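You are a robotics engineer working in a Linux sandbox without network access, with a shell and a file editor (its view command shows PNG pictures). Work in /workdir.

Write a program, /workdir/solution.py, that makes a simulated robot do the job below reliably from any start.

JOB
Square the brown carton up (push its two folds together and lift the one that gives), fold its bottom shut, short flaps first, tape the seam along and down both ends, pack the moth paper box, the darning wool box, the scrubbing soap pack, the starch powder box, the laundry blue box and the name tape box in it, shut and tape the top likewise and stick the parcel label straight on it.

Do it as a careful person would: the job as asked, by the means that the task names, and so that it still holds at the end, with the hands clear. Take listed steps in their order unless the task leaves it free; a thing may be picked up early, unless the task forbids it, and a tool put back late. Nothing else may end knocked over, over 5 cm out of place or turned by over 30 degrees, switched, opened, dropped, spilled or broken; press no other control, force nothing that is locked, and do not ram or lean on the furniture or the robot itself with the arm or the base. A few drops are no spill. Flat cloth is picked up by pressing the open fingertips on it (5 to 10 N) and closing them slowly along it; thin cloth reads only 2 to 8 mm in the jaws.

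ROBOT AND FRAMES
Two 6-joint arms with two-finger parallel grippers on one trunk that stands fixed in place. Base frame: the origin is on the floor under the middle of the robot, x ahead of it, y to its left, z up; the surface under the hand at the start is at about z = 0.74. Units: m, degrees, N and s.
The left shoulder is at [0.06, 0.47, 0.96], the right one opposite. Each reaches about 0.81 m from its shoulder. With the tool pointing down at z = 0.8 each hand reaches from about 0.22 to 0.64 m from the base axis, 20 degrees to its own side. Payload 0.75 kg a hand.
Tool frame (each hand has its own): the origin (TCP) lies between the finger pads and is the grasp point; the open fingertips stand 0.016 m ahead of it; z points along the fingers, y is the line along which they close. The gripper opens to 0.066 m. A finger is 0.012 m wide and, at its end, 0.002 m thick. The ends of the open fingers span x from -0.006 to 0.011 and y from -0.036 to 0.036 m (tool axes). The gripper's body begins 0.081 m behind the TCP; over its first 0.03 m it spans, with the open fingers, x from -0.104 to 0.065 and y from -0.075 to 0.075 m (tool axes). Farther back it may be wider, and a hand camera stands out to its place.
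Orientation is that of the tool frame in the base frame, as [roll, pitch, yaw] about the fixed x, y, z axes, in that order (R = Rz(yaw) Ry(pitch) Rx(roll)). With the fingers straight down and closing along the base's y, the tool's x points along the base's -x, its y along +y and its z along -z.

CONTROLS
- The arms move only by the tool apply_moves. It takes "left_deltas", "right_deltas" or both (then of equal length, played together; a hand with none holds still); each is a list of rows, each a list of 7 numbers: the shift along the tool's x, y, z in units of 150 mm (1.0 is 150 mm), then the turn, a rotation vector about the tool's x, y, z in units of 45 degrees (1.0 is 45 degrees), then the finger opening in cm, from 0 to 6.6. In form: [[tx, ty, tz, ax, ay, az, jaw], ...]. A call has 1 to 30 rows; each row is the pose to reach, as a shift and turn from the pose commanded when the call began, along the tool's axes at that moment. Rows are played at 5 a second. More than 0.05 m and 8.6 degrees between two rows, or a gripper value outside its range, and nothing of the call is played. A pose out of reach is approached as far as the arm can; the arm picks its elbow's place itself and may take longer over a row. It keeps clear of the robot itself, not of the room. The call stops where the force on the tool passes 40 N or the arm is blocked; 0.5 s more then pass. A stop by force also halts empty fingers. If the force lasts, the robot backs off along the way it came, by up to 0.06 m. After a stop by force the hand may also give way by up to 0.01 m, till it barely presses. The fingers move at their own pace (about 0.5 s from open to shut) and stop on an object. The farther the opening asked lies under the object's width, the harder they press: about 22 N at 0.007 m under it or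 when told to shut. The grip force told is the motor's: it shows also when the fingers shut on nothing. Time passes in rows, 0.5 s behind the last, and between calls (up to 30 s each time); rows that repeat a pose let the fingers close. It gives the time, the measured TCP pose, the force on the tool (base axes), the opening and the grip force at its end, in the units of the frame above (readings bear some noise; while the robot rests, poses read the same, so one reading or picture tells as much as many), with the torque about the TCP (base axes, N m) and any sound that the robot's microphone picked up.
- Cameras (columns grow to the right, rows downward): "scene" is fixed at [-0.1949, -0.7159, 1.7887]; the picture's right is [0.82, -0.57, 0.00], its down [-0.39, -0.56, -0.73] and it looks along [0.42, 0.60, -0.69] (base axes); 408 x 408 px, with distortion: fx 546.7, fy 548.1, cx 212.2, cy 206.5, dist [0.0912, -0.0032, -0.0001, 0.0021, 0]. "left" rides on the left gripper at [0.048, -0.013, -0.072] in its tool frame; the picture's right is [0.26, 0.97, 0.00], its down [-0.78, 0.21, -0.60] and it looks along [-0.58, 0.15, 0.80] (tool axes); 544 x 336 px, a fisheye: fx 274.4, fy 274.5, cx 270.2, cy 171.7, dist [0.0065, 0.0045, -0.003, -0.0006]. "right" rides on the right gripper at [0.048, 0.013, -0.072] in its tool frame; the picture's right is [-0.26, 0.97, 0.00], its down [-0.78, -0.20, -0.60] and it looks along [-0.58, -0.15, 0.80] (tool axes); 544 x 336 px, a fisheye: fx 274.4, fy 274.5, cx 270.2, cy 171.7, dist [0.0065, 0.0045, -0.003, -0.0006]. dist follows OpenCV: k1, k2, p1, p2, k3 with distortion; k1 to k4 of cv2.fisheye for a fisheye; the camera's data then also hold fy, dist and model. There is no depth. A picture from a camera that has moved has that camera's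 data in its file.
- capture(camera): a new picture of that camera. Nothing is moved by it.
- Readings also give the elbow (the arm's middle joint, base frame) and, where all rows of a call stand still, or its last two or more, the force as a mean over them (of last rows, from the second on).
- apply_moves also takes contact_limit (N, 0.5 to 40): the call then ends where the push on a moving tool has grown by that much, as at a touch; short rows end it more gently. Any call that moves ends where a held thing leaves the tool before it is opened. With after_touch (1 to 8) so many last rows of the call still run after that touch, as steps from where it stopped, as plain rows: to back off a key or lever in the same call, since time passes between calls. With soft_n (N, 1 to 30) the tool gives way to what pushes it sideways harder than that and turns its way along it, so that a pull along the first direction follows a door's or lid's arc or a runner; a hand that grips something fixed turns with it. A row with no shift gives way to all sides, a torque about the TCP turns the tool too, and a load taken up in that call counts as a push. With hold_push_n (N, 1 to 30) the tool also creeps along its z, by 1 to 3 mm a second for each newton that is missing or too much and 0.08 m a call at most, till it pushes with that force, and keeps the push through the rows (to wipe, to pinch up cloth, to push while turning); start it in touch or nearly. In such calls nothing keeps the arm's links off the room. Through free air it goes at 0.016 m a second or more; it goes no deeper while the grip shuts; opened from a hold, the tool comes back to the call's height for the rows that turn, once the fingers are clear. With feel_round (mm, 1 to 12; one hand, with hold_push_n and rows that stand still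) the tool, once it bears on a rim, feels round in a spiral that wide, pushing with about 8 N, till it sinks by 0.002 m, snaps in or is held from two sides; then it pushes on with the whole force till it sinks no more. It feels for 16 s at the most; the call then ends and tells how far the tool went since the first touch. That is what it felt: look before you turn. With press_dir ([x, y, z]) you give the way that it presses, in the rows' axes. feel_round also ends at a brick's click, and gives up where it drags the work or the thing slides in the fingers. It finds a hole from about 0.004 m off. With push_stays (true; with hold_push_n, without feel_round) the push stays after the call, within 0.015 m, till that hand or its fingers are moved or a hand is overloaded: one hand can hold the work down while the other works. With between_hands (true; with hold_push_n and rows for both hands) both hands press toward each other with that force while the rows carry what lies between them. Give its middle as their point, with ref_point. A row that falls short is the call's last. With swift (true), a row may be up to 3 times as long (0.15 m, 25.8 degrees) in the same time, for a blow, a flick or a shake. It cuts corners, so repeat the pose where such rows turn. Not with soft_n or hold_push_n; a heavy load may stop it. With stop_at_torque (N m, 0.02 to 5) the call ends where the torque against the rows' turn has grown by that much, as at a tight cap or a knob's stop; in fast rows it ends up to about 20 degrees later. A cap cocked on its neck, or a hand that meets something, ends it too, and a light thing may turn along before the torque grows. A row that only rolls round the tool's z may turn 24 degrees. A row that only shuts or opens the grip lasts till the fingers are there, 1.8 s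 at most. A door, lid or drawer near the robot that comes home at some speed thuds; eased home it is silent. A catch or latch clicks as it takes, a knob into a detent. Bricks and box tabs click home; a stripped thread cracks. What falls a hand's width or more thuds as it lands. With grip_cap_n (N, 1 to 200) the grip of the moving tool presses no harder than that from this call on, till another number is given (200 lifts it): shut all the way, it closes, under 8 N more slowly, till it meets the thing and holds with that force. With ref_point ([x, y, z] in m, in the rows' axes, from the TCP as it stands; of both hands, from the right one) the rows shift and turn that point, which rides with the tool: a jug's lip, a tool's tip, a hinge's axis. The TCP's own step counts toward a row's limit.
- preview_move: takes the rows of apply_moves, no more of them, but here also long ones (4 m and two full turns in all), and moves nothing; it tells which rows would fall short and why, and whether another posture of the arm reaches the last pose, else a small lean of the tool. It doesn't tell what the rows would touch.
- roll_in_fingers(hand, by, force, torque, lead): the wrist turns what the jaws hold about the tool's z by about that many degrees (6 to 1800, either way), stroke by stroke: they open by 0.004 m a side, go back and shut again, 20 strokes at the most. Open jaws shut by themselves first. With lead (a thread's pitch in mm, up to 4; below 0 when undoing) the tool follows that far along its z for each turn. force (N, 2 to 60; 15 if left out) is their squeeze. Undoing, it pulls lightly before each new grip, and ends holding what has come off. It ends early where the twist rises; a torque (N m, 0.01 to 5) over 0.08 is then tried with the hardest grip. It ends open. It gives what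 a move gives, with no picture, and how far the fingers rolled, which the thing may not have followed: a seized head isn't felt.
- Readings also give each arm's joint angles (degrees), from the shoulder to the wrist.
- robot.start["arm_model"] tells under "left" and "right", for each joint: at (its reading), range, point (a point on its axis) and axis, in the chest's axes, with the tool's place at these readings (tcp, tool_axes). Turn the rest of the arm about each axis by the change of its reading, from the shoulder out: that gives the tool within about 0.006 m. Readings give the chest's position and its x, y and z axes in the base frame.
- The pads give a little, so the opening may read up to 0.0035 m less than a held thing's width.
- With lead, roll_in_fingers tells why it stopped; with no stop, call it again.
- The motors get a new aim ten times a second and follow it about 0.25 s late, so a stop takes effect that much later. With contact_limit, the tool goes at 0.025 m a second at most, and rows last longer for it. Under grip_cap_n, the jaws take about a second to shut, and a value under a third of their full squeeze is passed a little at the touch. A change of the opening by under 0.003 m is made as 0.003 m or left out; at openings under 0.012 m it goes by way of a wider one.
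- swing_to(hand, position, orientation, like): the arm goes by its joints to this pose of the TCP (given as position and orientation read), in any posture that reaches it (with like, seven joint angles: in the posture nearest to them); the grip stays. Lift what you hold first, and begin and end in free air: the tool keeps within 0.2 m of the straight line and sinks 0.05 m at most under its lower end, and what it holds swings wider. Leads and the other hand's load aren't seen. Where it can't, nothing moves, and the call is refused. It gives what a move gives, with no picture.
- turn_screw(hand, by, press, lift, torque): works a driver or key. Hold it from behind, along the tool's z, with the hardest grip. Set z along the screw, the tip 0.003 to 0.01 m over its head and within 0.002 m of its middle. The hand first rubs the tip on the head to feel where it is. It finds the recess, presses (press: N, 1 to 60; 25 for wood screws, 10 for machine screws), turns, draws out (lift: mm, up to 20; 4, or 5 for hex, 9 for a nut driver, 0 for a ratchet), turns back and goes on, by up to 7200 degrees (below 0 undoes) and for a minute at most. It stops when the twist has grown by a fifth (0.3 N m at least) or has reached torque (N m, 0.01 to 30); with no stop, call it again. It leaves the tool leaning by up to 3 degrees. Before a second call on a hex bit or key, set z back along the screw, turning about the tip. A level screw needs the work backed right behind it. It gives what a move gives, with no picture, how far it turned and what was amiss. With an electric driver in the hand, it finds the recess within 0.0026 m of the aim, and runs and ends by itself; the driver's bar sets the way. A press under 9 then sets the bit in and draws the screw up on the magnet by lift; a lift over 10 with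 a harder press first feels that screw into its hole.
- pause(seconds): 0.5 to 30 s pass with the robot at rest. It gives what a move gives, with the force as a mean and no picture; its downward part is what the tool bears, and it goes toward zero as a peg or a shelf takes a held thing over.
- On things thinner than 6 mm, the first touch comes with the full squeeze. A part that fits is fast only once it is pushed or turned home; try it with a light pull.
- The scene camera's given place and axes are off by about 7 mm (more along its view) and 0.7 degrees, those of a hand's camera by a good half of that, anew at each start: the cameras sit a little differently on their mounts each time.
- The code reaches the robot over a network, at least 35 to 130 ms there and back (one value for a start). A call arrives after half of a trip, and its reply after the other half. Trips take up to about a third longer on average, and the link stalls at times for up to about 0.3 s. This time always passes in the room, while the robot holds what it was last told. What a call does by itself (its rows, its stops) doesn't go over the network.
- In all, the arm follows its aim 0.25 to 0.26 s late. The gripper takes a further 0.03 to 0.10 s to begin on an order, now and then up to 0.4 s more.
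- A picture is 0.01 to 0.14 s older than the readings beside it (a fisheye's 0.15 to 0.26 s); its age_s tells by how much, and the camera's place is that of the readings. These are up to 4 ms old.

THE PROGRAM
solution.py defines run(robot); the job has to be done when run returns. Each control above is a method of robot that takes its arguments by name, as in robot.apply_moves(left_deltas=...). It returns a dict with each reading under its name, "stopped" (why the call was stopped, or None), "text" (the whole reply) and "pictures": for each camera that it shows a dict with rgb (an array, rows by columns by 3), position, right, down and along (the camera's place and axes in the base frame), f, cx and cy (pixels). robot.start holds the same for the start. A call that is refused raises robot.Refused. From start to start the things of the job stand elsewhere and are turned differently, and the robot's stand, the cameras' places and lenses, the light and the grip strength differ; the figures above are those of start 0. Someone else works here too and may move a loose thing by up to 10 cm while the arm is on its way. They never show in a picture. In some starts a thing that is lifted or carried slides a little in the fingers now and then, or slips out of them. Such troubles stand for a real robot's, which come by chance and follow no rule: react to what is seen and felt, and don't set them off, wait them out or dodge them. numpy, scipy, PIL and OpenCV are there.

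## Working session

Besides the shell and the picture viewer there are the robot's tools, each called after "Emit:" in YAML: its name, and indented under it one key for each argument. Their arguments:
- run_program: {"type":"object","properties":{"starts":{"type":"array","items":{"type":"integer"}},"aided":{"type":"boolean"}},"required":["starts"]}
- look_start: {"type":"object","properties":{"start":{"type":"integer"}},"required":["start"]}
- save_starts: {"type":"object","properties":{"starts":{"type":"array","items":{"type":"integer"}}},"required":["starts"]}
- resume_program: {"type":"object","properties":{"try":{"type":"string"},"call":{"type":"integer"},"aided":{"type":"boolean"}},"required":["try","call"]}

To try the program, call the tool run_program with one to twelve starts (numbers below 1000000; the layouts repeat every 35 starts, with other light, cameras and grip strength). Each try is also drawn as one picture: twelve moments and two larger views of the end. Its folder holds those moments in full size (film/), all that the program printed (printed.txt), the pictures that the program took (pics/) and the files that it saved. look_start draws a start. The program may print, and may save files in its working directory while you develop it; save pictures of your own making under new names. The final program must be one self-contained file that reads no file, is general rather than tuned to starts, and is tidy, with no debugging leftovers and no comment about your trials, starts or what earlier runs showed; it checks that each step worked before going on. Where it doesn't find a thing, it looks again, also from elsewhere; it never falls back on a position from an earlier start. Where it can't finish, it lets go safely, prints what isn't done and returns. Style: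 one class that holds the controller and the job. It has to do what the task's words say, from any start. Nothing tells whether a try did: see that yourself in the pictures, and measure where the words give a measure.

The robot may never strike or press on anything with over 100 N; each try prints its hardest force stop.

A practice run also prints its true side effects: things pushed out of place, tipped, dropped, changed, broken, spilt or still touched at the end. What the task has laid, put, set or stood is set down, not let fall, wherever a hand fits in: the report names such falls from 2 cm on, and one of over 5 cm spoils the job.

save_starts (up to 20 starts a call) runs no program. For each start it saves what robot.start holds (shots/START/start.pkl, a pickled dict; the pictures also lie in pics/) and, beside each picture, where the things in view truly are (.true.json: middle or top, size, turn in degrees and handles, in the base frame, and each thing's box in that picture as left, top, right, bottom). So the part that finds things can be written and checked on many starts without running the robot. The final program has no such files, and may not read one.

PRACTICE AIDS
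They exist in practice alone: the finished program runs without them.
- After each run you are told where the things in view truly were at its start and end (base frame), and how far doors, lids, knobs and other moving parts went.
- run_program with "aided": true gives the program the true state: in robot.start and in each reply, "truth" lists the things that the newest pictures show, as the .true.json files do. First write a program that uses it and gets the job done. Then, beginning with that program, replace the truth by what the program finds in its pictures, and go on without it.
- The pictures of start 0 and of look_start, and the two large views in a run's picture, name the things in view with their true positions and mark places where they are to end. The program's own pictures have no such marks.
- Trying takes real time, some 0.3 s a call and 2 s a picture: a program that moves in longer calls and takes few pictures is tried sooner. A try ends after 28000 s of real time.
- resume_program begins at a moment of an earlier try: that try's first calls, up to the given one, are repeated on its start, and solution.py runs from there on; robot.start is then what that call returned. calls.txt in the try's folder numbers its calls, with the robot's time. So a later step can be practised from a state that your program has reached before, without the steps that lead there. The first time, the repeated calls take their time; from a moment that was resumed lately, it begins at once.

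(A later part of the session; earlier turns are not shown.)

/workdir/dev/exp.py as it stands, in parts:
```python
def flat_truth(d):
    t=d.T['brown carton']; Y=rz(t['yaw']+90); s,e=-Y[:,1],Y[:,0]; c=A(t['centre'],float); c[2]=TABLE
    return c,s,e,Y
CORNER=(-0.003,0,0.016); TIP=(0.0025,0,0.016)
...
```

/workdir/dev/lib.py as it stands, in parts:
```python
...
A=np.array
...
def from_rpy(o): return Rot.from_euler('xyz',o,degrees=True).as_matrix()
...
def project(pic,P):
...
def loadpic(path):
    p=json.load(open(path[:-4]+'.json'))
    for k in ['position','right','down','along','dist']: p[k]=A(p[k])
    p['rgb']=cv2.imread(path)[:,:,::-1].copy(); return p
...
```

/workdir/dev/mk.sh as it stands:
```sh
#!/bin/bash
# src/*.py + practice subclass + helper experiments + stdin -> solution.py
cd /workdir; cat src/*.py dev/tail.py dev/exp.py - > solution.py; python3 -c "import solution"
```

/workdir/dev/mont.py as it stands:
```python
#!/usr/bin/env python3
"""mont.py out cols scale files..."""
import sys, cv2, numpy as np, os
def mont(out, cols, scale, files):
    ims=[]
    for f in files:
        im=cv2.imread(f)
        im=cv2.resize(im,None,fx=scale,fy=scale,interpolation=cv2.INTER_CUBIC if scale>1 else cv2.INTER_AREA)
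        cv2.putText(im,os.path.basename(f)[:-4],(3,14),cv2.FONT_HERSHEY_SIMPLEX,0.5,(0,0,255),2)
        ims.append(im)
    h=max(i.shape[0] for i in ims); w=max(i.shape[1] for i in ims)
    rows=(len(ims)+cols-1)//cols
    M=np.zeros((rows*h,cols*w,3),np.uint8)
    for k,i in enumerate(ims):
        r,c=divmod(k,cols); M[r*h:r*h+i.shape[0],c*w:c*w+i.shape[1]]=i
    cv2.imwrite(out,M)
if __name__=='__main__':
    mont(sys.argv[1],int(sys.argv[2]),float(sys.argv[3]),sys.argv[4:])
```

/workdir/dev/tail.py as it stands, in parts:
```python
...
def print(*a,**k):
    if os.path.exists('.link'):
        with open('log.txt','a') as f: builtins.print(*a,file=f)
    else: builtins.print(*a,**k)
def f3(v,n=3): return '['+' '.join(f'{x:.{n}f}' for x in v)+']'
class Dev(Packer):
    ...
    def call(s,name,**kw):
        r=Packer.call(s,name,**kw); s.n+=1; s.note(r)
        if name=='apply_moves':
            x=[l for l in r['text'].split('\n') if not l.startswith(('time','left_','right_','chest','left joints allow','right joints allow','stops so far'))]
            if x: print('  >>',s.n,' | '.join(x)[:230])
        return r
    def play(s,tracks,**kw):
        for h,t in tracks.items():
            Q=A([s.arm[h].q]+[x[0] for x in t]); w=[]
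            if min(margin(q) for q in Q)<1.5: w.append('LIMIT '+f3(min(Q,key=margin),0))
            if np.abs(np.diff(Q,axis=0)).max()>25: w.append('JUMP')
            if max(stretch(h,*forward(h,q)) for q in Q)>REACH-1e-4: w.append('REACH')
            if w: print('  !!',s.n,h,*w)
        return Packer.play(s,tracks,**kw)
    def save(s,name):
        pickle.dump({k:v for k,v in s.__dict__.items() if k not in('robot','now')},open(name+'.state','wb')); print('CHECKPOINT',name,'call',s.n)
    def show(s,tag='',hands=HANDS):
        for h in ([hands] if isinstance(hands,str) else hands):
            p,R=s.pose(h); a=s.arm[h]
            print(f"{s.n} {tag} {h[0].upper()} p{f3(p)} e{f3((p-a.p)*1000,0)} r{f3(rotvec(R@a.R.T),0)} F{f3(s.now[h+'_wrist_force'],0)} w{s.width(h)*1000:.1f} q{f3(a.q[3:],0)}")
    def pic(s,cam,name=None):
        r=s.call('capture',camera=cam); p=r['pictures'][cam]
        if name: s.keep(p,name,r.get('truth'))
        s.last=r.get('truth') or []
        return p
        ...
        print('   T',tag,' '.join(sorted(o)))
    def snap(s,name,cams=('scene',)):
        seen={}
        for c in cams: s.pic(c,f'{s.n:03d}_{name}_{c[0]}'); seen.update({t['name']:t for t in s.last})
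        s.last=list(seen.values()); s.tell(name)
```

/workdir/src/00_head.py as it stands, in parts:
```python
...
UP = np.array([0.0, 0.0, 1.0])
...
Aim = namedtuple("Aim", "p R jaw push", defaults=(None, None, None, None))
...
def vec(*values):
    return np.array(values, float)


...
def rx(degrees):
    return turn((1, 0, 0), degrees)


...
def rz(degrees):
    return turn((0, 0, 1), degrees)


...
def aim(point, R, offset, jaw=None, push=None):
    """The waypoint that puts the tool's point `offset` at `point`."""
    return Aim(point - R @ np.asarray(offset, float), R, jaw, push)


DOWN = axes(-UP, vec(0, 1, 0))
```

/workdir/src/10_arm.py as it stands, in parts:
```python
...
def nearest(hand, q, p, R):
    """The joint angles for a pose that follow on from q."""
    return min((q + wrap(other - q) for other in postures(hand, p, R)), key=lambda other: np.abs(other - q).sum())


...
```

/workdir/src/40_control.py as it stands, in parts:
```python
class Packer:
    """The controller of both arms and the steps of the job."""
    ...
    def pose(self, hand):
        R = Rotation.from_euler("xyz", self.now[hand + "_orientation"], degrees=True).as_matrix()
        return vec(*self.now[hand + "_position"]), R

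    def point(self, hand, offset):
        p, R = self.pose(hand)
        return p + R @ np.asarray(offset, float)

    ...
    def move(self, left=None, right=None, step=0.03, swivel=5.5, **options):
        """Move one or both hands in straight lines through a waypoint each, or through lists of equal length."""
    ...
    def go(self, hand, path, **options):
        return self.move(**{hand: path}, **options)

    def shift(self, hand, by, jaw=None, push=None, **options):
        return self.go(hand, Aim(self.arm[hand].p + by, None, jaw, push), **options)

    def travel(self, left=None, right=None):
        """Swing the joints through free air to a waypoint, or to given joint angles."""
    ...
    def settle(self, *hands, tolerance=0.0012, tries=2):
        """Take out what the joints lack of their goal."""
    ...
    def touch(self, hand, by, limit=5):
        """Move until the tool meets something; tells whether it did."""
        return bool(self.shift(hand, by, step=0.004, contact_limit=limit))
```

View /workdir/tmp/m.png

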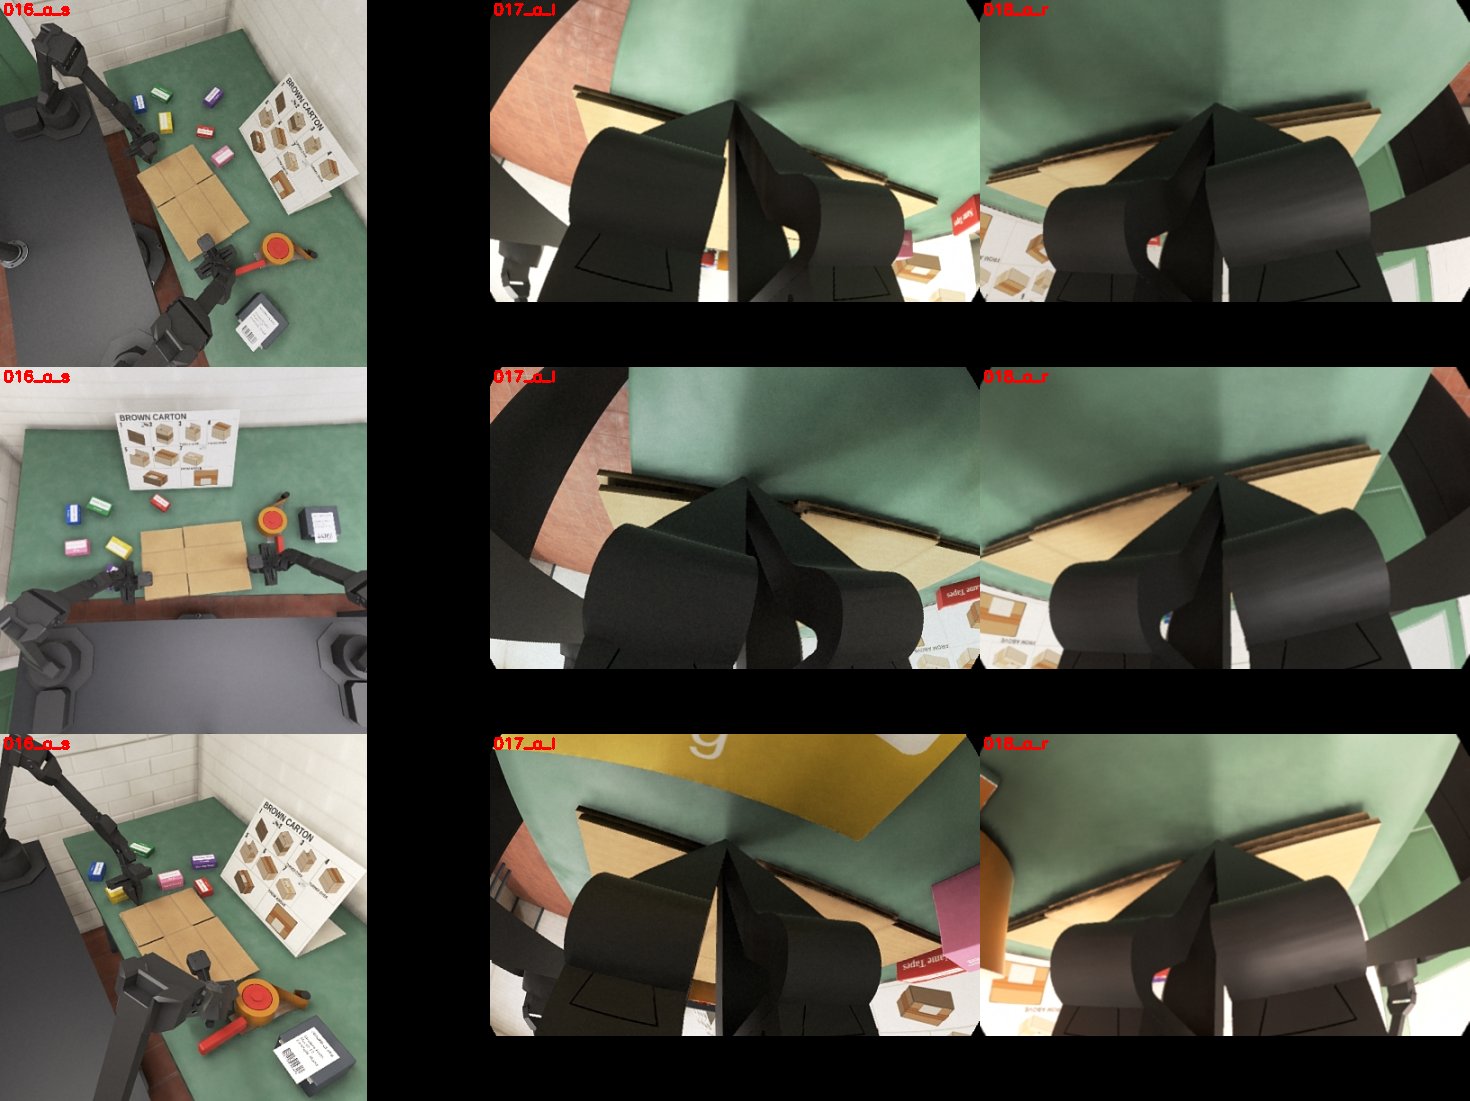

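```bash
cd /workdir; for s in 22 36; do echo == $s; cut -c1-100 runs/028_start$s/log.txt | grep "T t\|gap" | head -8; done; dev/mont.py tmp/m.png 4 0.9 runs/028_start{22,36}/*_t{8,14,24,35}_s.png; sed -n 1,12p runs/017_start5/log.txt | cut -c1-200; ls runs/017_start5 runs/025_start5 | head -40
```

```text
== 22
   T t8 C[0.394 0.092 0.742] yaw-81.0 tilt0 babo=0 bawa=178 frbo=0 in[0.350 0.085 0.828] y-81 lebo=-
     gap 0.3504
   T t14 C[0.394 0.092 0.742] yaw-81.0 tilt0 babo=0 bawa=178 frbo=0 in[0.350 0.085 0.828] y-81 lebo=
     gap 0.3549
   T t24 C[0.394 0.092 0.742] yaw-81.0 tilt0 babo=0 bawa=178 frbo=0 in[0.350 0.085 0.828] y-81 lebo=
     gap 0.3633
   T t35 C[0.394 0.092 0.742] yaw-81.0 tilt0 babo=0 bawa=178 frbo=0 in[0.350 0.085 0.828] y-81 lebo=
     gap 0.3661
== 36
   T t8 C[0.442 0.069 0.742] yaw-85.0 tilt0 babo=0 bawa=178 frbo=0 in[0.398 0.065 0.828] y-85 lebo=-
     gap 0.345
   T t14 C[0.442 0.069 0.742] yaw-85.0 tilt0 babo=0 bawa=178 frbo=0 in[0.398 0.065 0.828] y-85 lebo=
     gap 0.3504
   T t24 C[0.442 0.069 0.742] yaw-85.0 tilt0 babo=0 bawa=178 frbo=0 in[0.398 0.065 0.828] y-85 lebo=
     gap 0.3625
   T t35 C[0.442 0.069 0.742] yaw-85.0 tilt0 babo=0 bawa=178 frbo=0 in[0.398 0.065 0.828] y-85 lebo=
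     gap 0.3696
17  R p[0.379 -0.223 0.759] e[-4 -5 -3] r[-0 -0 -0] F[-2 -3 1] w0.0  
18  L p[0.304 0.193 0.754] e[0 3 4] r[0 0 0] F[-6 13 10] w0.0  
18  R p[0.380 -0.221 0.759] e[-4 -3 -3] r[0 -0 -1] F[1 -13 0] w0.0  
   T k12 C[0.412 0.084 0.742] yaw-81.0 tilt0 babo=0 bawa=178 frbo=-0 in[0.367 0.077 0.829] y-81 lebo=0 lewa=2 ribo=-0 riwa=2
20  L p[0.304 0.194 0.754] e[0 3 4] r[0 0 0] F[-6 18 12] w0.0  
20  R p[0.380 -0.221 0.759] e[-4 -3 -3] r[0 -0 -1] F[2 -21 2] w0.0  
   T k18 C[0.413 0.086 0.742] yaw-81.0 tilt0 babo=0 bawa=178 frbo=-0 in[0.369 0.078 0.829] y-81 lebo=0 lewa=2 ribo=-0 riwa=2
22  L p[0.304 0.193 0.754] e[0 3 4] r[0 0 0] F[-6 17 12] w0.0  
22  R p[0.378 -0.221 0.759] e[-5 -3 -8] r[0 1 -1] F[3 -19 -1] w0.0  
   T k18 C[0.413 0.086 0.742] yaw-81.0 tilt0 babo=0 bawa=178 frbo=-0 in[0.369 0.078 0.829] y-81 lebo=0 lewa=2 ribo=-0 riwa=2
24  L p[0.304 0.193 0.754] e[0 3 4] r[0 0 0] F[-6 18 13] w0.0  
24  R p[0.378 -0.221 0.761] e[-6 -3 -11] r[-0 1 -1] F[5 -16 -3] w0.0  
runs/017_start5:
018_k12_s.json
018_k12_s.png
020_k18_s.json
020_k18_s.png
022_k18_s.json
022_k18_s.png
024_k18_s.json
024_k18_s.png
026_k18_s.json
026_k18_s.png
028_k22_s.json
028_k22_s.png
030_k22_s.json
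030_k22_s.png
031_e_r.json
031_e_r.png
032_e_l.json
032_e_l.png
calls.txt
data.pkl
e.state
film
film.png
log.txt
pics
printed.txt
solution.py

runs/025_start5:
calls.txt
data.pkl
film
film.png
log.txt
pics
printed.txt
solution.py
```

View /workdir/tmp/m.png

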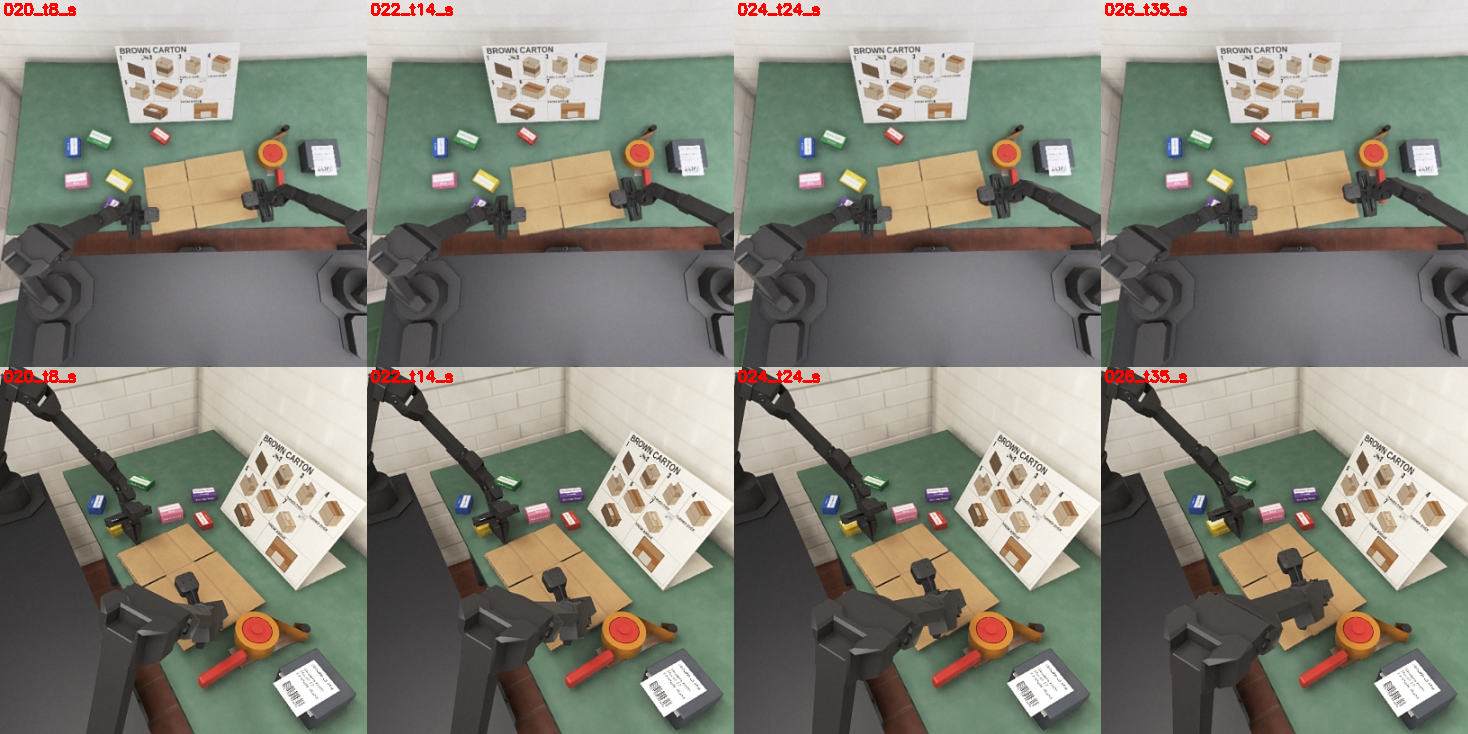

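```bash
cd /workdir; cat > tmp/z.py <<'E'
import sys,glob; sys.path.insert(0,'/workdir/dev')
from lib import *
rows=[]
for s in (22,36):
    row=[]
    for c,h in (('l','left'),('r','right')):
        p=loadpic(glob.glob(f'runs/028_start{s}/*_a_{c}.png')[0]); r=p['read']; P=A(r[h+'_position']); R=from_rpy(r[h+'_orientation'])
        im=p['rgb'][:,:,::-1]; x0,y0,k=190,85,4
        z=cv2.resize((255*(im[y0:y0+90,x0:x0+170]/255.)**0.55).astype(np.uint8),None,fx=k,fy=k,interpolation=cv2.INTER_CUBIC)
        for o,col in (((-.003,0,.016),(0,0,255)),((.008,0,.016),(255,0,0))):
            u=project(p,P+R@A(o))[0]; cv2.circle(z,(int((u[0]-x0+.5)*k),int((u[1]-y0+.5)*k)),3,col,-1)
        row.append(z)
    rows.append(np.hstack(row))
cv2.imwrite('tmp/m.png',np.vstack(rows))
E
python3 tmp/z.py; cat runs/025_start5/log.txt | cut -c1-150 | grep -v "^[0-9]* .* p\[" | head -40; sed -n '/^def run/,$p' runs/025_start5/solution.py
```

```text
RESULT -0.075 5 fork ['F10: ang 2.0 dz 25 f[2 -6 -2] ', 'F20: ang 2.0 dz 25 f[4 -14 -1] ']
RESULT -0.075 5 c5 ['F10: ang 2.0 dz 25 f[1 -5 -3] ', 'F20: ang 2.0 dz 27 f[4 -15 -1] ']
RESULT -0.075 5 c30 ['F10: ang 2.0 dz 31 f[4 -3 -4] ', 'F20: ang 2.0 dz 31 f[4 -11 -2] ']
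   T  C[0.405 0.084 0.742] yaw-80.0 tilt0 babo=-1 bawa=178 frbo=-0 frto=0 in[0.361 0.076 0.829] y-80 lebo=0 leto=0 lewa=2
RESULT -0.075 28 fork ['F10: ang 2.0 dz 25 f[1 -4 -4] ', 'F20: ang 10.6 dz 26 f[3 -11 -2] ']
RESULT -0.075 28 c5 ['F10: ang 2.0 dz 23 f[1 -1 -2] ', 'F20: ang 4.1 dz 23 f[2 -9 -2] ']
RESULT -0.075 28 c30 ['F10: ang 2.0 dz 26 f[1 -2 -3] ', 'F20: ang 9.4 dz 26 f[3 -11 -1] ']
   T  C[0.404 0.095 0.742] yaw-81.0 tilt0 babo=-1 bawa=178 frbo=-1 frto=0 in[0.360 0.088 0.829] y-81 lebo=-1 leto=-0 lewa=2
RESULT -0.01 5 fork ['F10: ang 2.0 dz 25 f[2 -5 -2] ', 'F20: ang 2.0 dz 24 f[3 -15 -2] ']
RESULT -0.01 5 c5 ['F10: ang 2.0 dz 23 f[3 -6 -2] ', 'F20: ang 10.0 dz 22 f[3 -15 -1] ']
RESULT -0.01 5 c30 ['F10: ang 2.0 dz 21 f[2 -5 -3] ', 'F20: ang 9.4 dz 24 f[3 -14 -2] ']
   T  C[0.406 0.099 0.742] yaw-81.0 tilt0 babo=-1 bawa=178 frbo=0 frto=0 in[0.362 0.092 0.828] y-81 lebo=-1 leto=-0 lewa=2
RESULT -0.01 28 fork ['F10: ang 2.0 dz 20 f[1 -4 -2] ', 'F20: ang 2.0 dz 21 f[4 -11 -2] ']
RESULT -0.01 28 c5 ['F10: ang 2.0 dz 21 f[3 -5 -2] ', 'F20: ang 2.1 dz 21 f[4 -12 -2] ']
RESULT -0.01 28 c30 ['F10: ang 2.0 dz 22 f[2 -5 -4] ', 'F20: ang 9.4 dz 24 f[4 -12 -2] ']
   T  C[0.403 0.114 0.742] yaw-82.0 tilt0 babo=-1 bawa=178 frbo=0 frto=0 in[0.359 0.108 0.828] y-82 lebo=-1 leto=-0 lewa=2
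def run(robot):
    d=Dev(robot); d.pic('scene'); d.move(left=(None,None,0),quiet=True)
    first=True
    for zone in (-0.075,-0.01):
      for lt in (5,28):
        c,s,e,Y=ctrue(d); RL=Y@Rx(-lt)@Rz(-90)@DOWN; L=c-0.12*s+zone*e
        if first: d.swing('left',tip(L-0.014*s+0.1*UP,RL),RL)
        d.move(left=(tip(L-0.014*s+0.025*UP,RL),RL,0,(0,0,0)),quiet=True); d.settle('left',tol=0.002,n=2)
        d.bias['left'][2]=0; d.move(left=(tip(L-0.014*s-0.004*UP,RL),RL),step=0.01)
        for name,RR,jaw,off,h in (('fork',Y@Rx(18)@DOWN,6.6,(0.0025,-0.033,0.016),0.003),('c5',Y@Rx(5)@Rz(90)@DOWN,0,(-0.003,0,0.016),0.003),('c30',Y@Rx(30)@Rz(90)@DOWN,0,(-0.003,0,0.016),0.006)):
            c,s,e,Y=ctrue(d); R=c+0.29*s+zone*e
            if first: d.swing('right',tip(R+0.015*s+0.1*UP,RR,off),RR); first=False
            d.move(right=[(tip(R+0.015*s+0.04*UP,RR,off),RR,jaw,(0,0,0)),(tip(R+0.015*s+h*UP,RR,off),RR)],quiet=True); d.settle('right',mask=(0,0,1),tol=0.001,n=3)
            d.move(right=(d.des['right'][0]-s*0.035,None),step=0.008,quiet=True)
            p=d.pose('right')[0]; p[2]=d.des['right'][0][2]; out=[]
            for F in (10,20):
                d.move(left=(None,None,None,s*F*0.5),right=(p,None,None,-s*F),quiet=True)
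                st=d.move(right=(p+UP*0.035,None),step=0.005,quiet=True); f=d.r['right_wrist_force']; dz=d.pose('right')[0][2]-p[2]
                d.pic('scene'); out.append(f"F{F}: ang {ang(d):.1f} dz {dz*1000:.0f} f{f3(f,0)} {(st or '')[:40]}")
                d.move(right=(p,None),step=0.008,quiet=True)
            print('RESULT',zone,lt,name,out)
            d.move(left=(None,None,None,(0,0,0)),right=[(p+s*0.02,None,None,(0,0,0)),(p+s*0.02+UP*0.05,None)],quiet=True) if 0 else None
            d.move(left=(None,None,None,(0,0,0)),right=(p+s*0.02,None,None,(0,0,0)),quiet=True); d.rel('right',UP*0.05,quiet=True); d.bias['right'][:]=0
            d.pic('scene')
        d.move(left=(d.des['left'][0]+UP*0.035-s*0.005,None),quiet=True); d.pic('scene'); d.carton()
```

View /workdir/tmp/m.png

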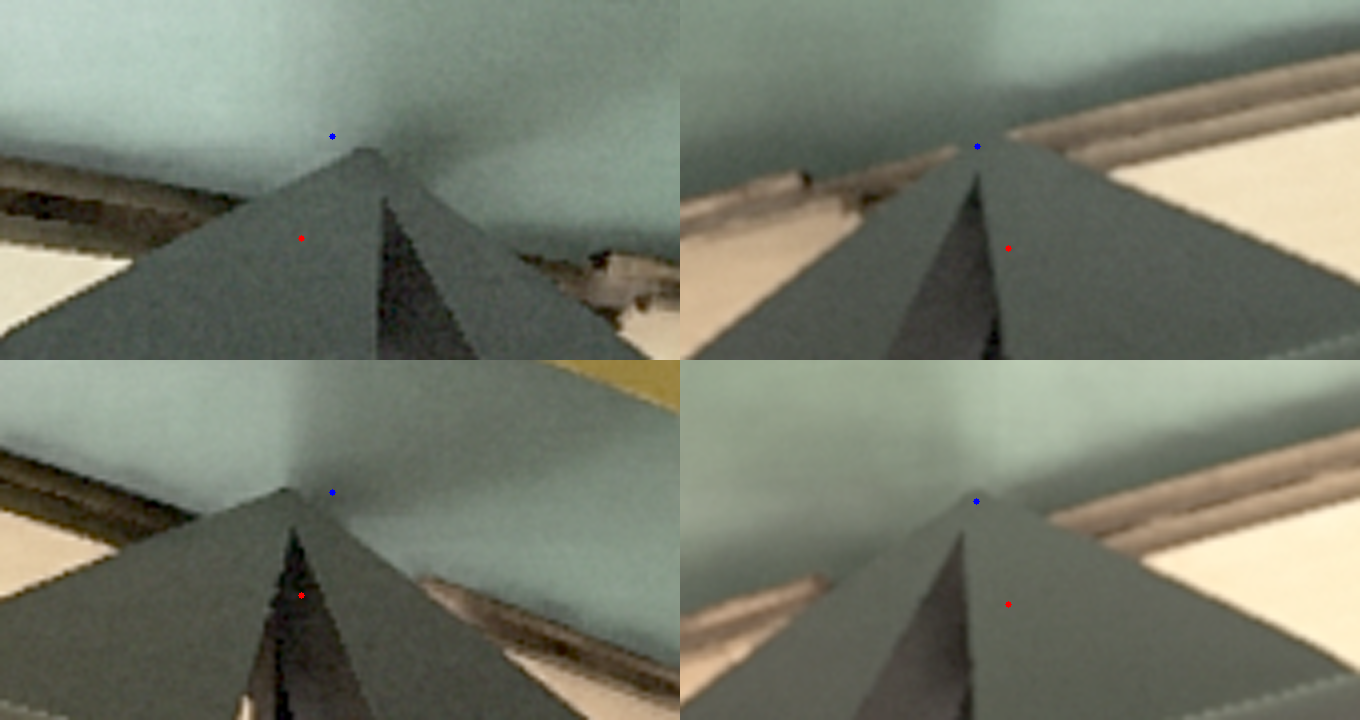

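```bash
cd /workdir; python3 - <<'E'
import re
p='dev/tail.py'; t=open(p).read()
t=t.replace("""        return Packer.play(s,tracks,**kw)
""","""        q0={h:nearest(h,s.arm[h].q,*s.pose(h)) for h in tracks}; st=Packer.play(s,tracks,**kw)
        with open('data.pkl','ab') as f:
            for h in tracks: a=s.arm[h]; pickle.dump(dict(n=s.n,h=h,st=st,rows=len(tracks[h]),q=a.q,way=a.way,trim=a.trim,push=a.push,q0=q0[h],qm=nearest(h,a.q,*s.pose(h)),qc=nearest(h,a.q,*a.command),F=s.now[h+'_wrist_force']),f)
        return st
""")
t=t.replace("if x: print('  >>',s.n,' | '.join(x)[:230])","if x and 'as much as was asked' not in x[0]: print('  >>',s.n,' | '.join(x)[:150])")
t=t.replace("    def snap(","""    def wall(s):
        a=[180-t['now'] if 'back' in t['name'] else t['now'] for t in s.last if t['name'].endswith('wall') and 'now' in t]
        return a[0] if a else -1
    def snap(""")
open(p,'w').write(t)
E
dev/mk.sh <<'E'
def run(robot):
    d=Dev(robot); d.travel(right=Aim(vec(0.3,-0.35,1.05),DOWN)); d.pic('scene'); first=True; zone=-0.03
    for lt in (12,24):
        c,s,e,Y=flat_truth(d); RL=Y@rx(-lt)@rz(-90)@DOWN; L=c-0.12*s+zone*e
        if first: d.travel(aim(L-0.008*s+0.12*UP,RL,CORNER,0))
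        d.go('left',aim(L-0.008*s+0.025*UP,RL,CORNER)); d.settle('left'); d.touch('left',-0.04*UP); d.go('left',Aim(push=-3*UP)); d.show('plant','left')
        for rt in (24,):
          RR=Y@rx(rt)@rz(90)@DOWN; z0=None
          for h in (0.001,0.0025,0.004):
            c,s,e,Y=flat_truth(d); R=c+0.29*s+zone*e
            if first: d.travel(right=aim(R+0.012*s+0.12*UP,RR,CORNER,0)); first=False
            d.go('right',aim(R+0.012*s+0.025*UP,RR,CORNER))
            if z0 is None:
                d.settle('right'); d.touch('right',-0.04*UP); z0=d.point('right',CORNER)[2]; d.shift('right',0.008*UP); print('z0',round(z0,4))
            R[2]=z0+h; d.go('right',aim(R+0.012*s,RR,CORNER),step=0.005); d.go('right',aim(R+0.006*s,RR,CORNER),step=0.003); d.settle('right')
            d.go('right',aim(R-0.012*s,RR,CORNER,None,-3*s),step=0.004); p=d.point('right',CORNER); h1=p[2]-z0; p[2]=R[2]; out=[]
            for F in (14,22):
                d.move(Aim(push=s*F*0.5-3*UP),aim(p,RR,CORNER,None,-s*F))
                if F==14: d.pic('right',f'{lt}_{h*1000:.0f}_r'); (h==0.001) and d.pic('left',f'{lt}_{h*1000:.0f}_l')
                st=d.go('right',aim(p+0.035*UP,RR,CORNER),step=0.005); f=d.now['right_wrist_force']; dp=d.point('right',CORNER)-p
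                d.pic('scene'); out.append(f"F{F}: ang {d.wall():.1f} dz {dp[2]*1000:.0f} ds {dp@s*1000:.0f} f{f3(f,0)}")
                d.go('right',aim(p+0.003*UP,RR,CORNER),step=0.008)
                if d.wall()>4: break
            print('RESULT lt',lt,'h',h,f'({h1*1000:.1f})',out)
            d.move(Aim(push=-3*UP),Aim(push=np.zeros(3))); d.shift('right',0.015*s+0.003*UP); d.shift('right',0.04*UP); d.pic('scene')
        d.shift('left',0.035*UP,push=np.zeros(3)); d.pic('scene')
E
```

```text
(no output)
```

Emit:
run_program:
  starts: [5,22,6]
  aided: true

```text
start 5: the program ran to its end; ended at 128 s after 116 calls; force stops 0; side effects: none; picture: runs/029_start5/film.png
truly, at the start (base frame, m): brown carton middle [0.403, 0.074, 0.742], turned -79.0 degrees; moth paper box middle [0.477, 0.498, 0.752], turned 127.0 degrees; brown carton inside top [0.359, 0.066, 0.828], turned -79.0 degrees; darning wool box middle [0.687, 0.393, 0.755], turned 31.0 degrees; scrubbing soap pack middle [0.443, 0.347, 0.757], turned 75.0 degrees; starch powder box middle [0.604, 0.106, 0.759], turned -163.0 degrees; laundry blue box middle [0.366, 0.48, 0.755], turned -98.0 degrees; name tape box middle [0.585, 0.244, 0.753], turned 147.0 degrees; parcel label middle [0.446, -0.499, 0.815], turned -71.0 degrees; brown carton front bottom flap middle [0.311, 0.057, 0.742], turned to 0.0 degrees (shut 90.0, open 0.0); brown carton left bottom flap middle [0.308, 0.092, 0.749], turned to 0.0 degrees (shut 90.0, open 0.0); brown carton back bottom flap middle [0.342, -0.11, 0.752], turned to 0.0 degrees (shut 90.0, open 0.0); brown carton left wall middle [0.396, 0.109, 0.749], turned to 2.0 degrees (shut 90.0, open 0.0); brown carton back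 wall middle [0.434, -0.093, 0.752], turned to 178.0 degrees (shut 90.0, open 0.0); brown carton left top flap middle [0.485, 0.125, 0.749], turned to 0.0 degrees (shut 90.0, open 0.0); brown carton front top flap middle [0.495, 0.092, 0.742], turned to 0.0 degrees (shut 90.0, open 0.0)
truly, at the end (base frame, m): brown carton middle [0.407, 0.104, 0.742], turned -77.0 degrees; moth paper box middle [0.477, 0.498, 0.752], turned 127.0 degrees; brown carton inside top [0.363, 0.094, 0.828], turned -77.0 degrees; darning wool box middle [0.687, 0.393, 0.755], turned 31.0 degrees; scrubbing soap pack middle [0.443, 0.347, 0.757], turned 75.0 degrees; starch powder box middle [0.604, 0.106, 0.759], turned -163.0 degrees; laundry blue box middle [0.366, 0.48, 0.755], turned -98.0 degrees; name tape box middle [0.585, 0.244, 0.753], turned 147.0 degrees; parcel label middle [0.446, -0.499, 0.815], turned -71.0 degrees; brown carton left wall middle [0.398, 0.139, 0.749], turned to 2.0 degrees (shut 90.0, open 0.0); brown carton left bottom flap middle [0.311, 0.118, 0.749], turned to 0.0 degrees (shut 90.0, open 0.0); brown carton right wall middle [0.454, -0.095, 0.745], turned to 2.0 degrees (shut 90.0, open 0.0); brown carton right bottom flap middle [0.367, -0.116, 0.745], turned to -0.0 degrees (shut 90.0, open 0.0); brown carton front bottom flap middle [0.315, 0.083, 0.742], turned to 0.0 degrees (shut 90.0, open 0.0); brown carton left top flap middle [0.486, 0.159, 0.749], turned to 0.0 degrees (shut 90.0, open 0.0); brown carton back wall middle [0.446, -0.061, 0.752], turned to 178.0 degrees (shut 90.0, open 0.0)
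truly, parts that move: brown carton front bottom flap turns from 90 (shut) to 0 (open) degrees: 0 at the start, 0 to 0 on the way, 0 at the end; brown carton left bottom flap turns from 90 (shut) to 0 (open) degrees: 0 at the start, 0 to 0 on the way, 0 at the end; brown carton back bottom flap turns from 90 (shut) to 0 (open) degrees: 0 at the start, 0 to 0 on the way, 0 at the end; brown carton left wall turns from 90 (shut) to 0 (open) degrees: 2 at the start, 2 to 15.1 on the way, 2 at the end; brown carton back wall turns from 90 (shut) to 0 (open) degrees: 178 at the start, 164.9 to 178 on the way, 178 at the end; brown carton left top flap turns from 90 (shut) to 0 (open) degrees: 0 at the start, 0 to 0 on the way, 0 at the end; brown carton front top flap turns from 90 (shut) to 0 (open) degrees: 0 at the start, 0 to 0 on the way, 0 at the end; brown carton back top flap turns from 90 (shut) to 0 (open) degrees: 0 at the start, 0 to 0 on the way, 0 at the end

start 22: the program ran to its end; ended at 143 s after 130 calls; force stops 0; side effects: none; picture: runs/029_start22/film.png
truly, at the start (base frame, m): brown carton middle [0.393, 0.11, 0.742], turned -84.0 degrees; moth paper box middle [0.629, 0.399, 0.752], turned -114.0 degrees; brown carton inside top [0.349, 0.106, 0.828], turned -84.0 degrees; darning wool box middle [0.343, 0.349, 0.755], turned 153.0 degrees; scrubbing soap pack middle [0.455, 0.317, 0.757], turned 58.0 degrees; starch powder box middle [0.459, 0.475, 0.759], turned -84.0 degrees; laundry blue box middle [0.596, 0.5, 0.755], turned -176.0 degrees; name tape box middle [0.641, 0.158, 0.753], turned -128.0 degrees; parcel label middle [0.501, -0.456, 0.815], turned -89.0 degrees; brown carton back bottom flap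 middle [0.318, -0.068, 0.752], turned to 0.0 degrees (shut 90.0, open 0.0); brown carton front bottom flap middle [0.3, 0.101, 0.742], turned to 0.0 degrees (shut 90.0, open 0.0); brown carton left bottom flap middle [0.3, 0.136, 0.749], turned to 0.0 degrees (shut 90.0, open 0.0); brown carton back wall middle [0.411, -0.059, 0.752], turned to 178.0 degrees (shut 90.0, open 0.0); brown carton left wall middle [0.39, 0.145, 0.749], turned to 2.0 degrees (shut 90.0, open 0.0); brown carton back top flap middle [0.504, -0.049, 0.752], turned to 0.0 degrees (shut 90.0, open 0.0); brown carton front top flap middle [0.487, 0.12, 0.742], turned to 0.0 degrees (shut 90.0, open 0.0)
truly, at the end (base frame, m): brown carton middle [0.386, 0.119, 0.742], turned -80.0 degrees; moth paper box middle [0.629, 0.399, 0.752], turned -114.0 degrees; brown carton inside top [0.343, 0.111, 0.828], turned -80.0 degrees; darning wool box middle [0.343, 0.349, 0.755], turned 153.0 degrees; scrubbing soap pack middle [0.455, 0.317, 0.757], turned 58.0 degrees; starch powder box middle [0.459, 0.475, 0.759], turned -84.0 degrees; laundry blue box middle [0.596, 0.5, 0.755], turned -176.0 degrees; name tape box middle [0.641, 0.158, 0.753], turned -128.0 degrees; parcel label middle [0.501, -0.456, 0.815], turned -89.0 degrees; brown carton left wall middle [0.38, 0.154, 0.749], turned to 2.0 degrees (shut 90.0, open 0.0); brown carton right wall middle [0.423, -0.083, 0.745], turned to 2.0 degrees (shut 90.0, open 0.0); brown carton right bottom flap middle [0.335, -0.099, 0.745], turned to -0.0 degrees (shut 90.0, open 0.0); brown carton left bottom flap middle [0.292, 0.138, 0.749], turned to 0.1 degrees (shut 90.0, open 0.0); brown carton back wall middle [0.417, -0.048, 0.752], turned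 to 178.0 degrees (shut 90.0, open 0.0); brown carton back bottom flap middle [0.325, -0.065, 0.752], turned to 0.0 degrees (shut 90.0, open 0.0); brown carton left top flap middle [0.469, 0.17, 0.749], turned to 0.1 degrees (shut 90.0, open 0.0)
truly, parts that move: brown carton back bottom flap turns from 90 (shut) to 0 (open) degrees: 0 at the start, 0 to 0 on the way, 0 at the end; brown carton front bottom flap turns from 90 (shut) to 0 (open) degrees: 0 at the start, 0 to 0.1 on the way, 0.1 at the end; brown carton left bottom flap turns from 90 (shut) to 0 (open) degrees: 0 at the start, 0 to 0.1 on the way, 0.1 at the end; brown carton back wall turns from 90 (shut) to 0 (open) degrees: 178 at the start, 171.6 to 178 on the way, 178 at the end; brown carton left wall turns from 90 (shut) to 0 (open) degrees: 2 at the start, 2 to 8.4 on the way, 2 at the end; brown carton back top flap turns from 90 (shut) to 0 (open) degrees: 0 at the start, 0 to 0 on the way, 0 at the end; brown carton front top flap turns from 90 (shut) to 0 (open) degrees: 0 at the start, 0 to 0 on the way, 0 at the end; brown carton left top flap turns from 90 (shut) to 0 (open) degrees: 0 at the start, 0 to 0.1 on the way, 0.1 at the end

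start 6: the program ran to its end; ended at 147 s after 137 calls; force stops 1, the hardest at 48 N; side effects: none; picture: runs/029_start6/film.png
truly, at the start (base frame, m): brown carton middle [0.397, 0.138, 0.742], turned -87.0 degrees; moth paper box middle [0.466, 0.389, 0.752], turned 76.0 degrees; brown carton inside top [0.353, 0.136, 0.828], turned -87.0 degrees; darning wool box middle [0.585, 0.459, 0.755], turned 173.0 degrees; scrubbing soap pack middle [0.355, 0.363, 0.757], turned -157.0 degrees; starch powder box middle [0.338, 0.55, 0.759], turned -126.0 degrees; laundry blue box middle [0.455, 0.515, 0.755], turned 140.0 degrees; name tape box middle [0.616, 0.136, 0.753], turned 67.0 degrees; parcel label middle [0.475, -0.442, 0.815], turned -103.0 degrees; brown carton back bottom flap middle [0.313, -0.037, 0.752], turned to 0.0 degrees (shut 90.0, open 0.0); brown carton back wall middle [0.406, -0.032, 0.752], turned to 178.0 degrees (shut 90.0, open 0.0); brown carton front bottom flap middle [0.304, 0.133, 0.742], turned to 0.0 degrees (shut 90.0, open 0.0); brown carton left bottom flap middle [0.306, 0.168, 0.749], turned to 0.0 degrees (shut 90.0, open 0.0); brown carton left wall middle [0.396, 0.173, 0.749], turned to 2.0 degrees (shut 90.0, open 0.0); brown carton back top flap middle [0.5, -0.027, 0.752], turned to 0.0 degrees (shut 90.0, open 0.0); red tape gun middle [0.407, -0.241, 0.769], turned 22.0 degrees
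truly, at the end (base frame, m): brown carton middle [0.396, 0.134, 0.742], turned -86.0 degrees; moth paper box middle [0.466, 0.389, 0.752], turned 76.0 degrees; brown carton inside top [0.352, 0.131, 0.828], turned -86.0 degrees; darning wool box middle [0.585, 0.459, 0.755], turned 173.0 degrees; scrubbing soap pack middle [0.355, 0.363, 0.757], turned -157.0 degrees; starch powder box middle [0.338, 0.55, 0.759], turned -126.0 degrees; laundry blue box middle [0.455, 0.515, 0.755], turned 140.0 degrees; name tape box middle [0.616, 0.136, 0.753], turned 67.0 degrees; parcel label middle [0.475, -0.442, 0.815], turned -103.0 degrees; red tape gun middle [0.424, -0.252, 0.769], turned 14.0 degrees; brown carton left wall middle [0.394, 0.169, 0.749], turned to 2.0 degrees (shut 90.0, open 0.0); brown carton left bottom flap middle [0.304, 0.163, 0.749], turned to 0.0 degrees (shut 90.0, open 0.0); brown carton right wall middle [0.41, -0.071, 0.745], turned to 2.0 degrees (shut 90.0, open 0.0); brown carton right bottom flap middle [0.321, -0.077, 0.745], turned to -0.0 degrees (shut 90.0, open 0.0); brown carton back wall middle [0.408, -0.036, 0.752], turned to 178.0 degrees (shut 90.0, open 0.0); brown carton front bottom flap middle [0.303, 0.127, 0.742], turned to 0.0 degrees (shut 90.0, open 0.0)
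truly, parts that move: brown carton back bottom flap turns from 90 (shut) to 0 (open) degrees: 0 at the start, 0 to 0 on the way, 0 at the end; brown carton back wall turns from 90 (shut) to 0 (open) degrees: 178 at the start, 178 to 178 on the way, 178 at the end; brown carton front bottom flap turns from 90 (shut) to 0 (open) degrees: 0 at the start, 0 to 0 on the way, 0 at the end; brown carton left bottom flap turns from 90 (shut) to 0 (open) degrees: 0 at the start, 0 to 0 on the way, 0 at the end; brown carton left wall turns from 90 (shut) to 0 (open) degrees: 2 at the start, 2 to 2 on the way, 2 at the end; brown carton back top flap turns from 90 (shut) to 0 (open) degrees: 0 at the start, 0 to 0 on the way, 0 at the end; brown carton left top flap turns from 90 (shut) to 0 (open) degrees: 0 at the start, 0 to 0 on the way, 0 at the end; brown carton front top flap turns from 90 (shut) to 0 (open) degrees: 0 at the start, 0 to 0 on the way, 0 at the end
```

```bash
cd /workdir; for s in 5 22 6; do echo == $s; cut -c1-200 runs/029_start$s/log.txt; done
```

```text
== 5
  !! 0 right REACH
8 plant L p[0.346 0.204 0.755] e[-0 -0 0] r[-0 0 -0] F[2 -2 1] w0.0 q[17 26 -55]
z0 0.7446
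RESULT lt 12 h 0.001 (2.1) ['F14: ang 13.3 dz 36 ds -8 f[2 -10 -1]']
RESULT lt 12 h 0.0025 (1.8) ['F14: ang 14.0 dz 37 ds -6 f[1 -9 -2]']
RESULT lt 12 h 0.004 (4.7) ['F14: ang 15.1 dz 39 ds -7 f[2 -8 -2]']
64 plant L p[0.342 0.216 0.755] e[-0 0 0] r[-0 -0 0] F[3 -2 1] w0.0 q[62 18 -102]
z0 0.7446
RESULT lt 24 h 0.001 (0.6) ['F14: ang 13.2 dz 35 ds -7 f[1 -10 -2]']
RESULT lt 24 h 0.0025 (3.5) ['F14: ang 14.6 dz 40 ds -6 f[4 -8 -2]']
RESULT lt 24 h 0.004 (4.4) ['F14: ang 15.1 dz 39 ds -6 f[3 -9 -1]']
== 22
8 plant L p[0.348 0.242 0.759] e[-0 -0 0] r[-0 -0 0] F[2 -1 -1] w0.0 q[22 26 -71]
z0 0.7471
RESULT lt 12 h 0.001 (0.1) ['F14: ang 2.0 dz 37 ds -6 f[2 -10 -1]', 'F22: ang 2.0 dz 38 ds -8 f[3 -15 -1]']
RESULT lt 12 h 0.0025 (0.5) ['F14: ang 2.0 dz 35 ds -4 f[1 -11 -2]', 'F22: ang 2.0 dz 35 ds -5 f[1 -16 -2]']
RESULT lt 12 h 0.004 (2.0) ['F14: ang 8.4 dz 37 ds -5 f[2 -9 -2]']
68 plant L p[0.343 0.256 0.759] e[-0 0 0] r[0 -0 0] F[2 -1 1] w0.0 q[58 24 -111]
z0 0.7471
RESULT lt 24 h 0.001 (0.6) ['F14: ang 2.0 dz 34 ds -5 f[2 -8 -2]', 'F22: ang 2.0 dz 34 ds -6 f[1 -15 -2]']
RESULT lt 24 h 0.0025 (0.9) ['F14: ang 2.0 dz 34 ds -4 f[1 -8 -2]', 'F22: ang 2.0 dz 31 ds -5 f[3 -18 -2]']
RESULT lt 24 h 0.004 (8.5) ['F14: ang 2.0 dz 45 ds -29 f[1 1 -2]', 'F22: ang 2.0 dz 47 ds -42 f[-1 -0 -3]']
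== 6
8 plant L p[0.358 0.272 0.760] e[-0 0 0] r[0 -0 -0] F[0 -1 2] w0.0 q[23 28 -79]
  >> 11 stopped in row 2 (right hand): the force on the tool passed its limit at 48 N (the readings are from after the stop); the commanded pose is now the me
z0 0.7654
RESULT lt 12 h 0.001 (1.3) ['F14: ang 2.0 dz 41 ds -24 f[0 -1 -2]', 'F22: ang 2.0 dz 44 ds -39 f[-0 0 -2]']
RESULT lt 12 h 0.0025 (3.3) ['F14: ang 2.0 dz 41 ds -25 f[0 -0 -2]', 'F22: ang 2.0 dz 44 ds -39 f[-1 -0 -1]']
RESULT lt 12 h 0.004 (6.9) ['F14: ang 2.0 dz 44 ds -27 f[-0 0 -2]', 'F22: ang 2.0 dz 47 ds -42 f[0 0 -1]']
76 plant L p[0.356 0.275 0.760] e[-0 0 -0] r[0 -0 0] F[1 -2 4] w0.0 q[53 28 -113]
z0 0.7652
RESULT lt 24 h 0.001 (2.1) ['F14: ang 2.0 dz 43 ds -23 f[0 1 -2]', 'F22: ang 2.0 dz 46 ds -36 f[-1 1 -2]']
RESULT lt 24 h 0.0025 (3.4) ['F14: ang 2.0 dz 41 ds -27 f[-1 0 -2]', 'F22: ang 2.0 dz 44 ds -40 f[0 -0 -2]']
RESULT lt 24 h 0.004 (4.7) ['F14: ang 2.0 dz 41 ds -26 f[-1 -1 -2]', 'F22: ang 2.0 dz 45 ds -41 f[-0 -0 -2]']
```

```bash
cd /workdir; cat > tmp/z.py <<'E'
import sys,glob; sys.path.insert(0,'/workdir/dev')
from lib import *
T=[]
for f in sys.argv[2:]:
    p=loadpic(f); im=p['rgb'][:,:,::-1]; x0,y0,k=200,90,3
    z=cv2.resize((255*(im[y0:y0+80,x0:x0+150]/255.)**0.55).astype(np.uint8),None,fx=k,fy=k,interpolation=cv2.INTER_CUBIC)
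    cv2.putText(z,f.split('start')[-1],(3,14),0,.5,(0,0,255)); T.append(z)
n=int(sys.argv[1]); T+=[T[0]*0]*(-len(T)%n)
cv2.imwrite('tmp/m.png',np.vstack([np.hstack(T[i:i+n]) for i in range(0,len(T),n)]))
E
python3 tmp/z.py 4 runs/029_start5/{12_1_l,24_1_l,12_1_r,12_4_r}.png runs/029_start22/{12_1_l,24_1_l,12_1_r,12_4_r}.png
cat > tmp/f.py <<'E'
import sys,glob,pickle,numpy as np
np.set_printoptions(precision=2,suppress=True,linewidth=170)
def load(f):
    o=[]
    with open(f,'rb') as h:
        while 1:
            try:o.append(pickle.load(h))
            except EOFError: return o
for f in sorted(glob.glob('runs/029_start[25]*/data.pkl')):
    D=load(f); print(f); prev={}; k=0
    for r in D:
        p=prev.get(r['h']); prev[r['h']]=r
        if p and r['rows']==2 and np.allclose(p['q'],r['q']) and not np.allclose(p['trim'],r['trim']) and k<7:
            k+=1; print(r['n'],r['h'][0],'lack',p['q']-p['qm'],'dcmd',r['qc']-p['qc'],'moved',r['qm']-p['qm'])
E
python3 tmp/f.py
```

```text
runs/029_start22/data.pkl
5 l lack [-0.13 -0.06 -0.1  -0.19 -0.22  0.46] dcmd [-0.69  0.   -1.24 -0.66 -0.22  1.28] moved [-0.13  0.07 -0.21 -0.6  -0.69  1.3 ]
6 l lack [-0.   -0.13  0.11  0.41  0.48 -0.84] dcmd [ 0.   -1.34  1.25  0.88  0.88 -1.66] moved [-0.07 -0.27  0.56  0.83  0.48 -1.33]
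11 r lack [-0.35 -0.14 -0.41 -0.03  0.01 -0.55] dcmd [-0.91 -1.48 -1.55  0.    0.   -0.55] moved [-0.62 -0.15 -0.74  0.29 -0.13 -1.02]
12 r lack [ 0.27  0.    0.34 -0.33  0.13  0.47] dcmd [ 0.83 -0.    1.48 -0.95  0.53  1.29] moved [ 0.5   0.02  0.5  -0.94  0.36  0.83]
65 l lack [-0.2  -0.34 -0.18 -0.22  0.45  0.47] dcmd [-0.2  -1.5  -1.32 -0.77  0.85  1.29] moved [-0.41 -0.42 -0.48  0.05  0.76  0.15]
66 l lack [ 0.21  0.08  0.3  -0.28 -0.32  0.31] dcmd [ 0.77  1.25  1.44 -0.28 -0.72  0.31] moved [ 0.21  0.34  0.6   0.05 -0.83  0.28]
70 r lack [ 0.22 -0.73 -0.5   0.25 -0.22 -0.27] dcmd [ 0.42 -2.09 -1.64  0.25 -0.22 -0.27] moved [ 0.73 -0.66 -0.95  0.37 -0.41 -0.4 ]
runs/029_start5/data.pkl
5 l lack [-0.14  0.13 -0.31 -0.5   0.07  0.51] dcmd [-0.7   0.13 -1.45 -0.96  0.47  1.33] moved [-0.19  0.18 -0.76 -1.    0.56  1.05]
6 l lack [ 0.05 -0.06  0.45  0.5  -0.5  -0.54] dcmd [ 0.    0.    1.59  0.97 -0.9  -1.36] moved [-0.06  0.03  1.02  0.6  -1.09 -0.51]
11 r lack [ 0.04 -0.47  0.59  0.33 -0.39 -0.43] dcmd [ 0.   -1.85  0.59  0.33 -0.39 -0.43] moved [-0.07 -0.37  0.68  0.48 -0.65 -0.17]
12 r lack [ 0.11 -0.11 -0.09 -0.16  0.26 -0.26] dcmd [ 0.67 -0.11 -1.23 -0.81  0.66 -0.26] moved [ 0.24 -0.02 -0.37 -0.19  0.59 -0.96]
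17 r lack [ 0.22 -0.26  0.51  1.17 -0.39 -1.5 ] dcmd [ 0.22 -1.65  1.63  1.73 -0.39 -2.32] moved [ 0.77 -0.27  0.83  1.53 -0.96 -1.57]
18 r lack [-0.55  0.01 -0.32 -0.35  0.57  0.07] dcmd [-1.11 -0.   -1.46 -0.99  0.97  0.89] moved [-0.61 -0.03 -0.53 -0.65  1.07  0.15]
46 r lack [ 0.11  0.08  0.23 -0.57 -0.22  0.4 ] dcmd [ 0.11  0.08  1.37 -1.22 -0.22  0.4 ] moved [ 0.1   0.17  0.67 -1.18 -0.16  0.36]
```

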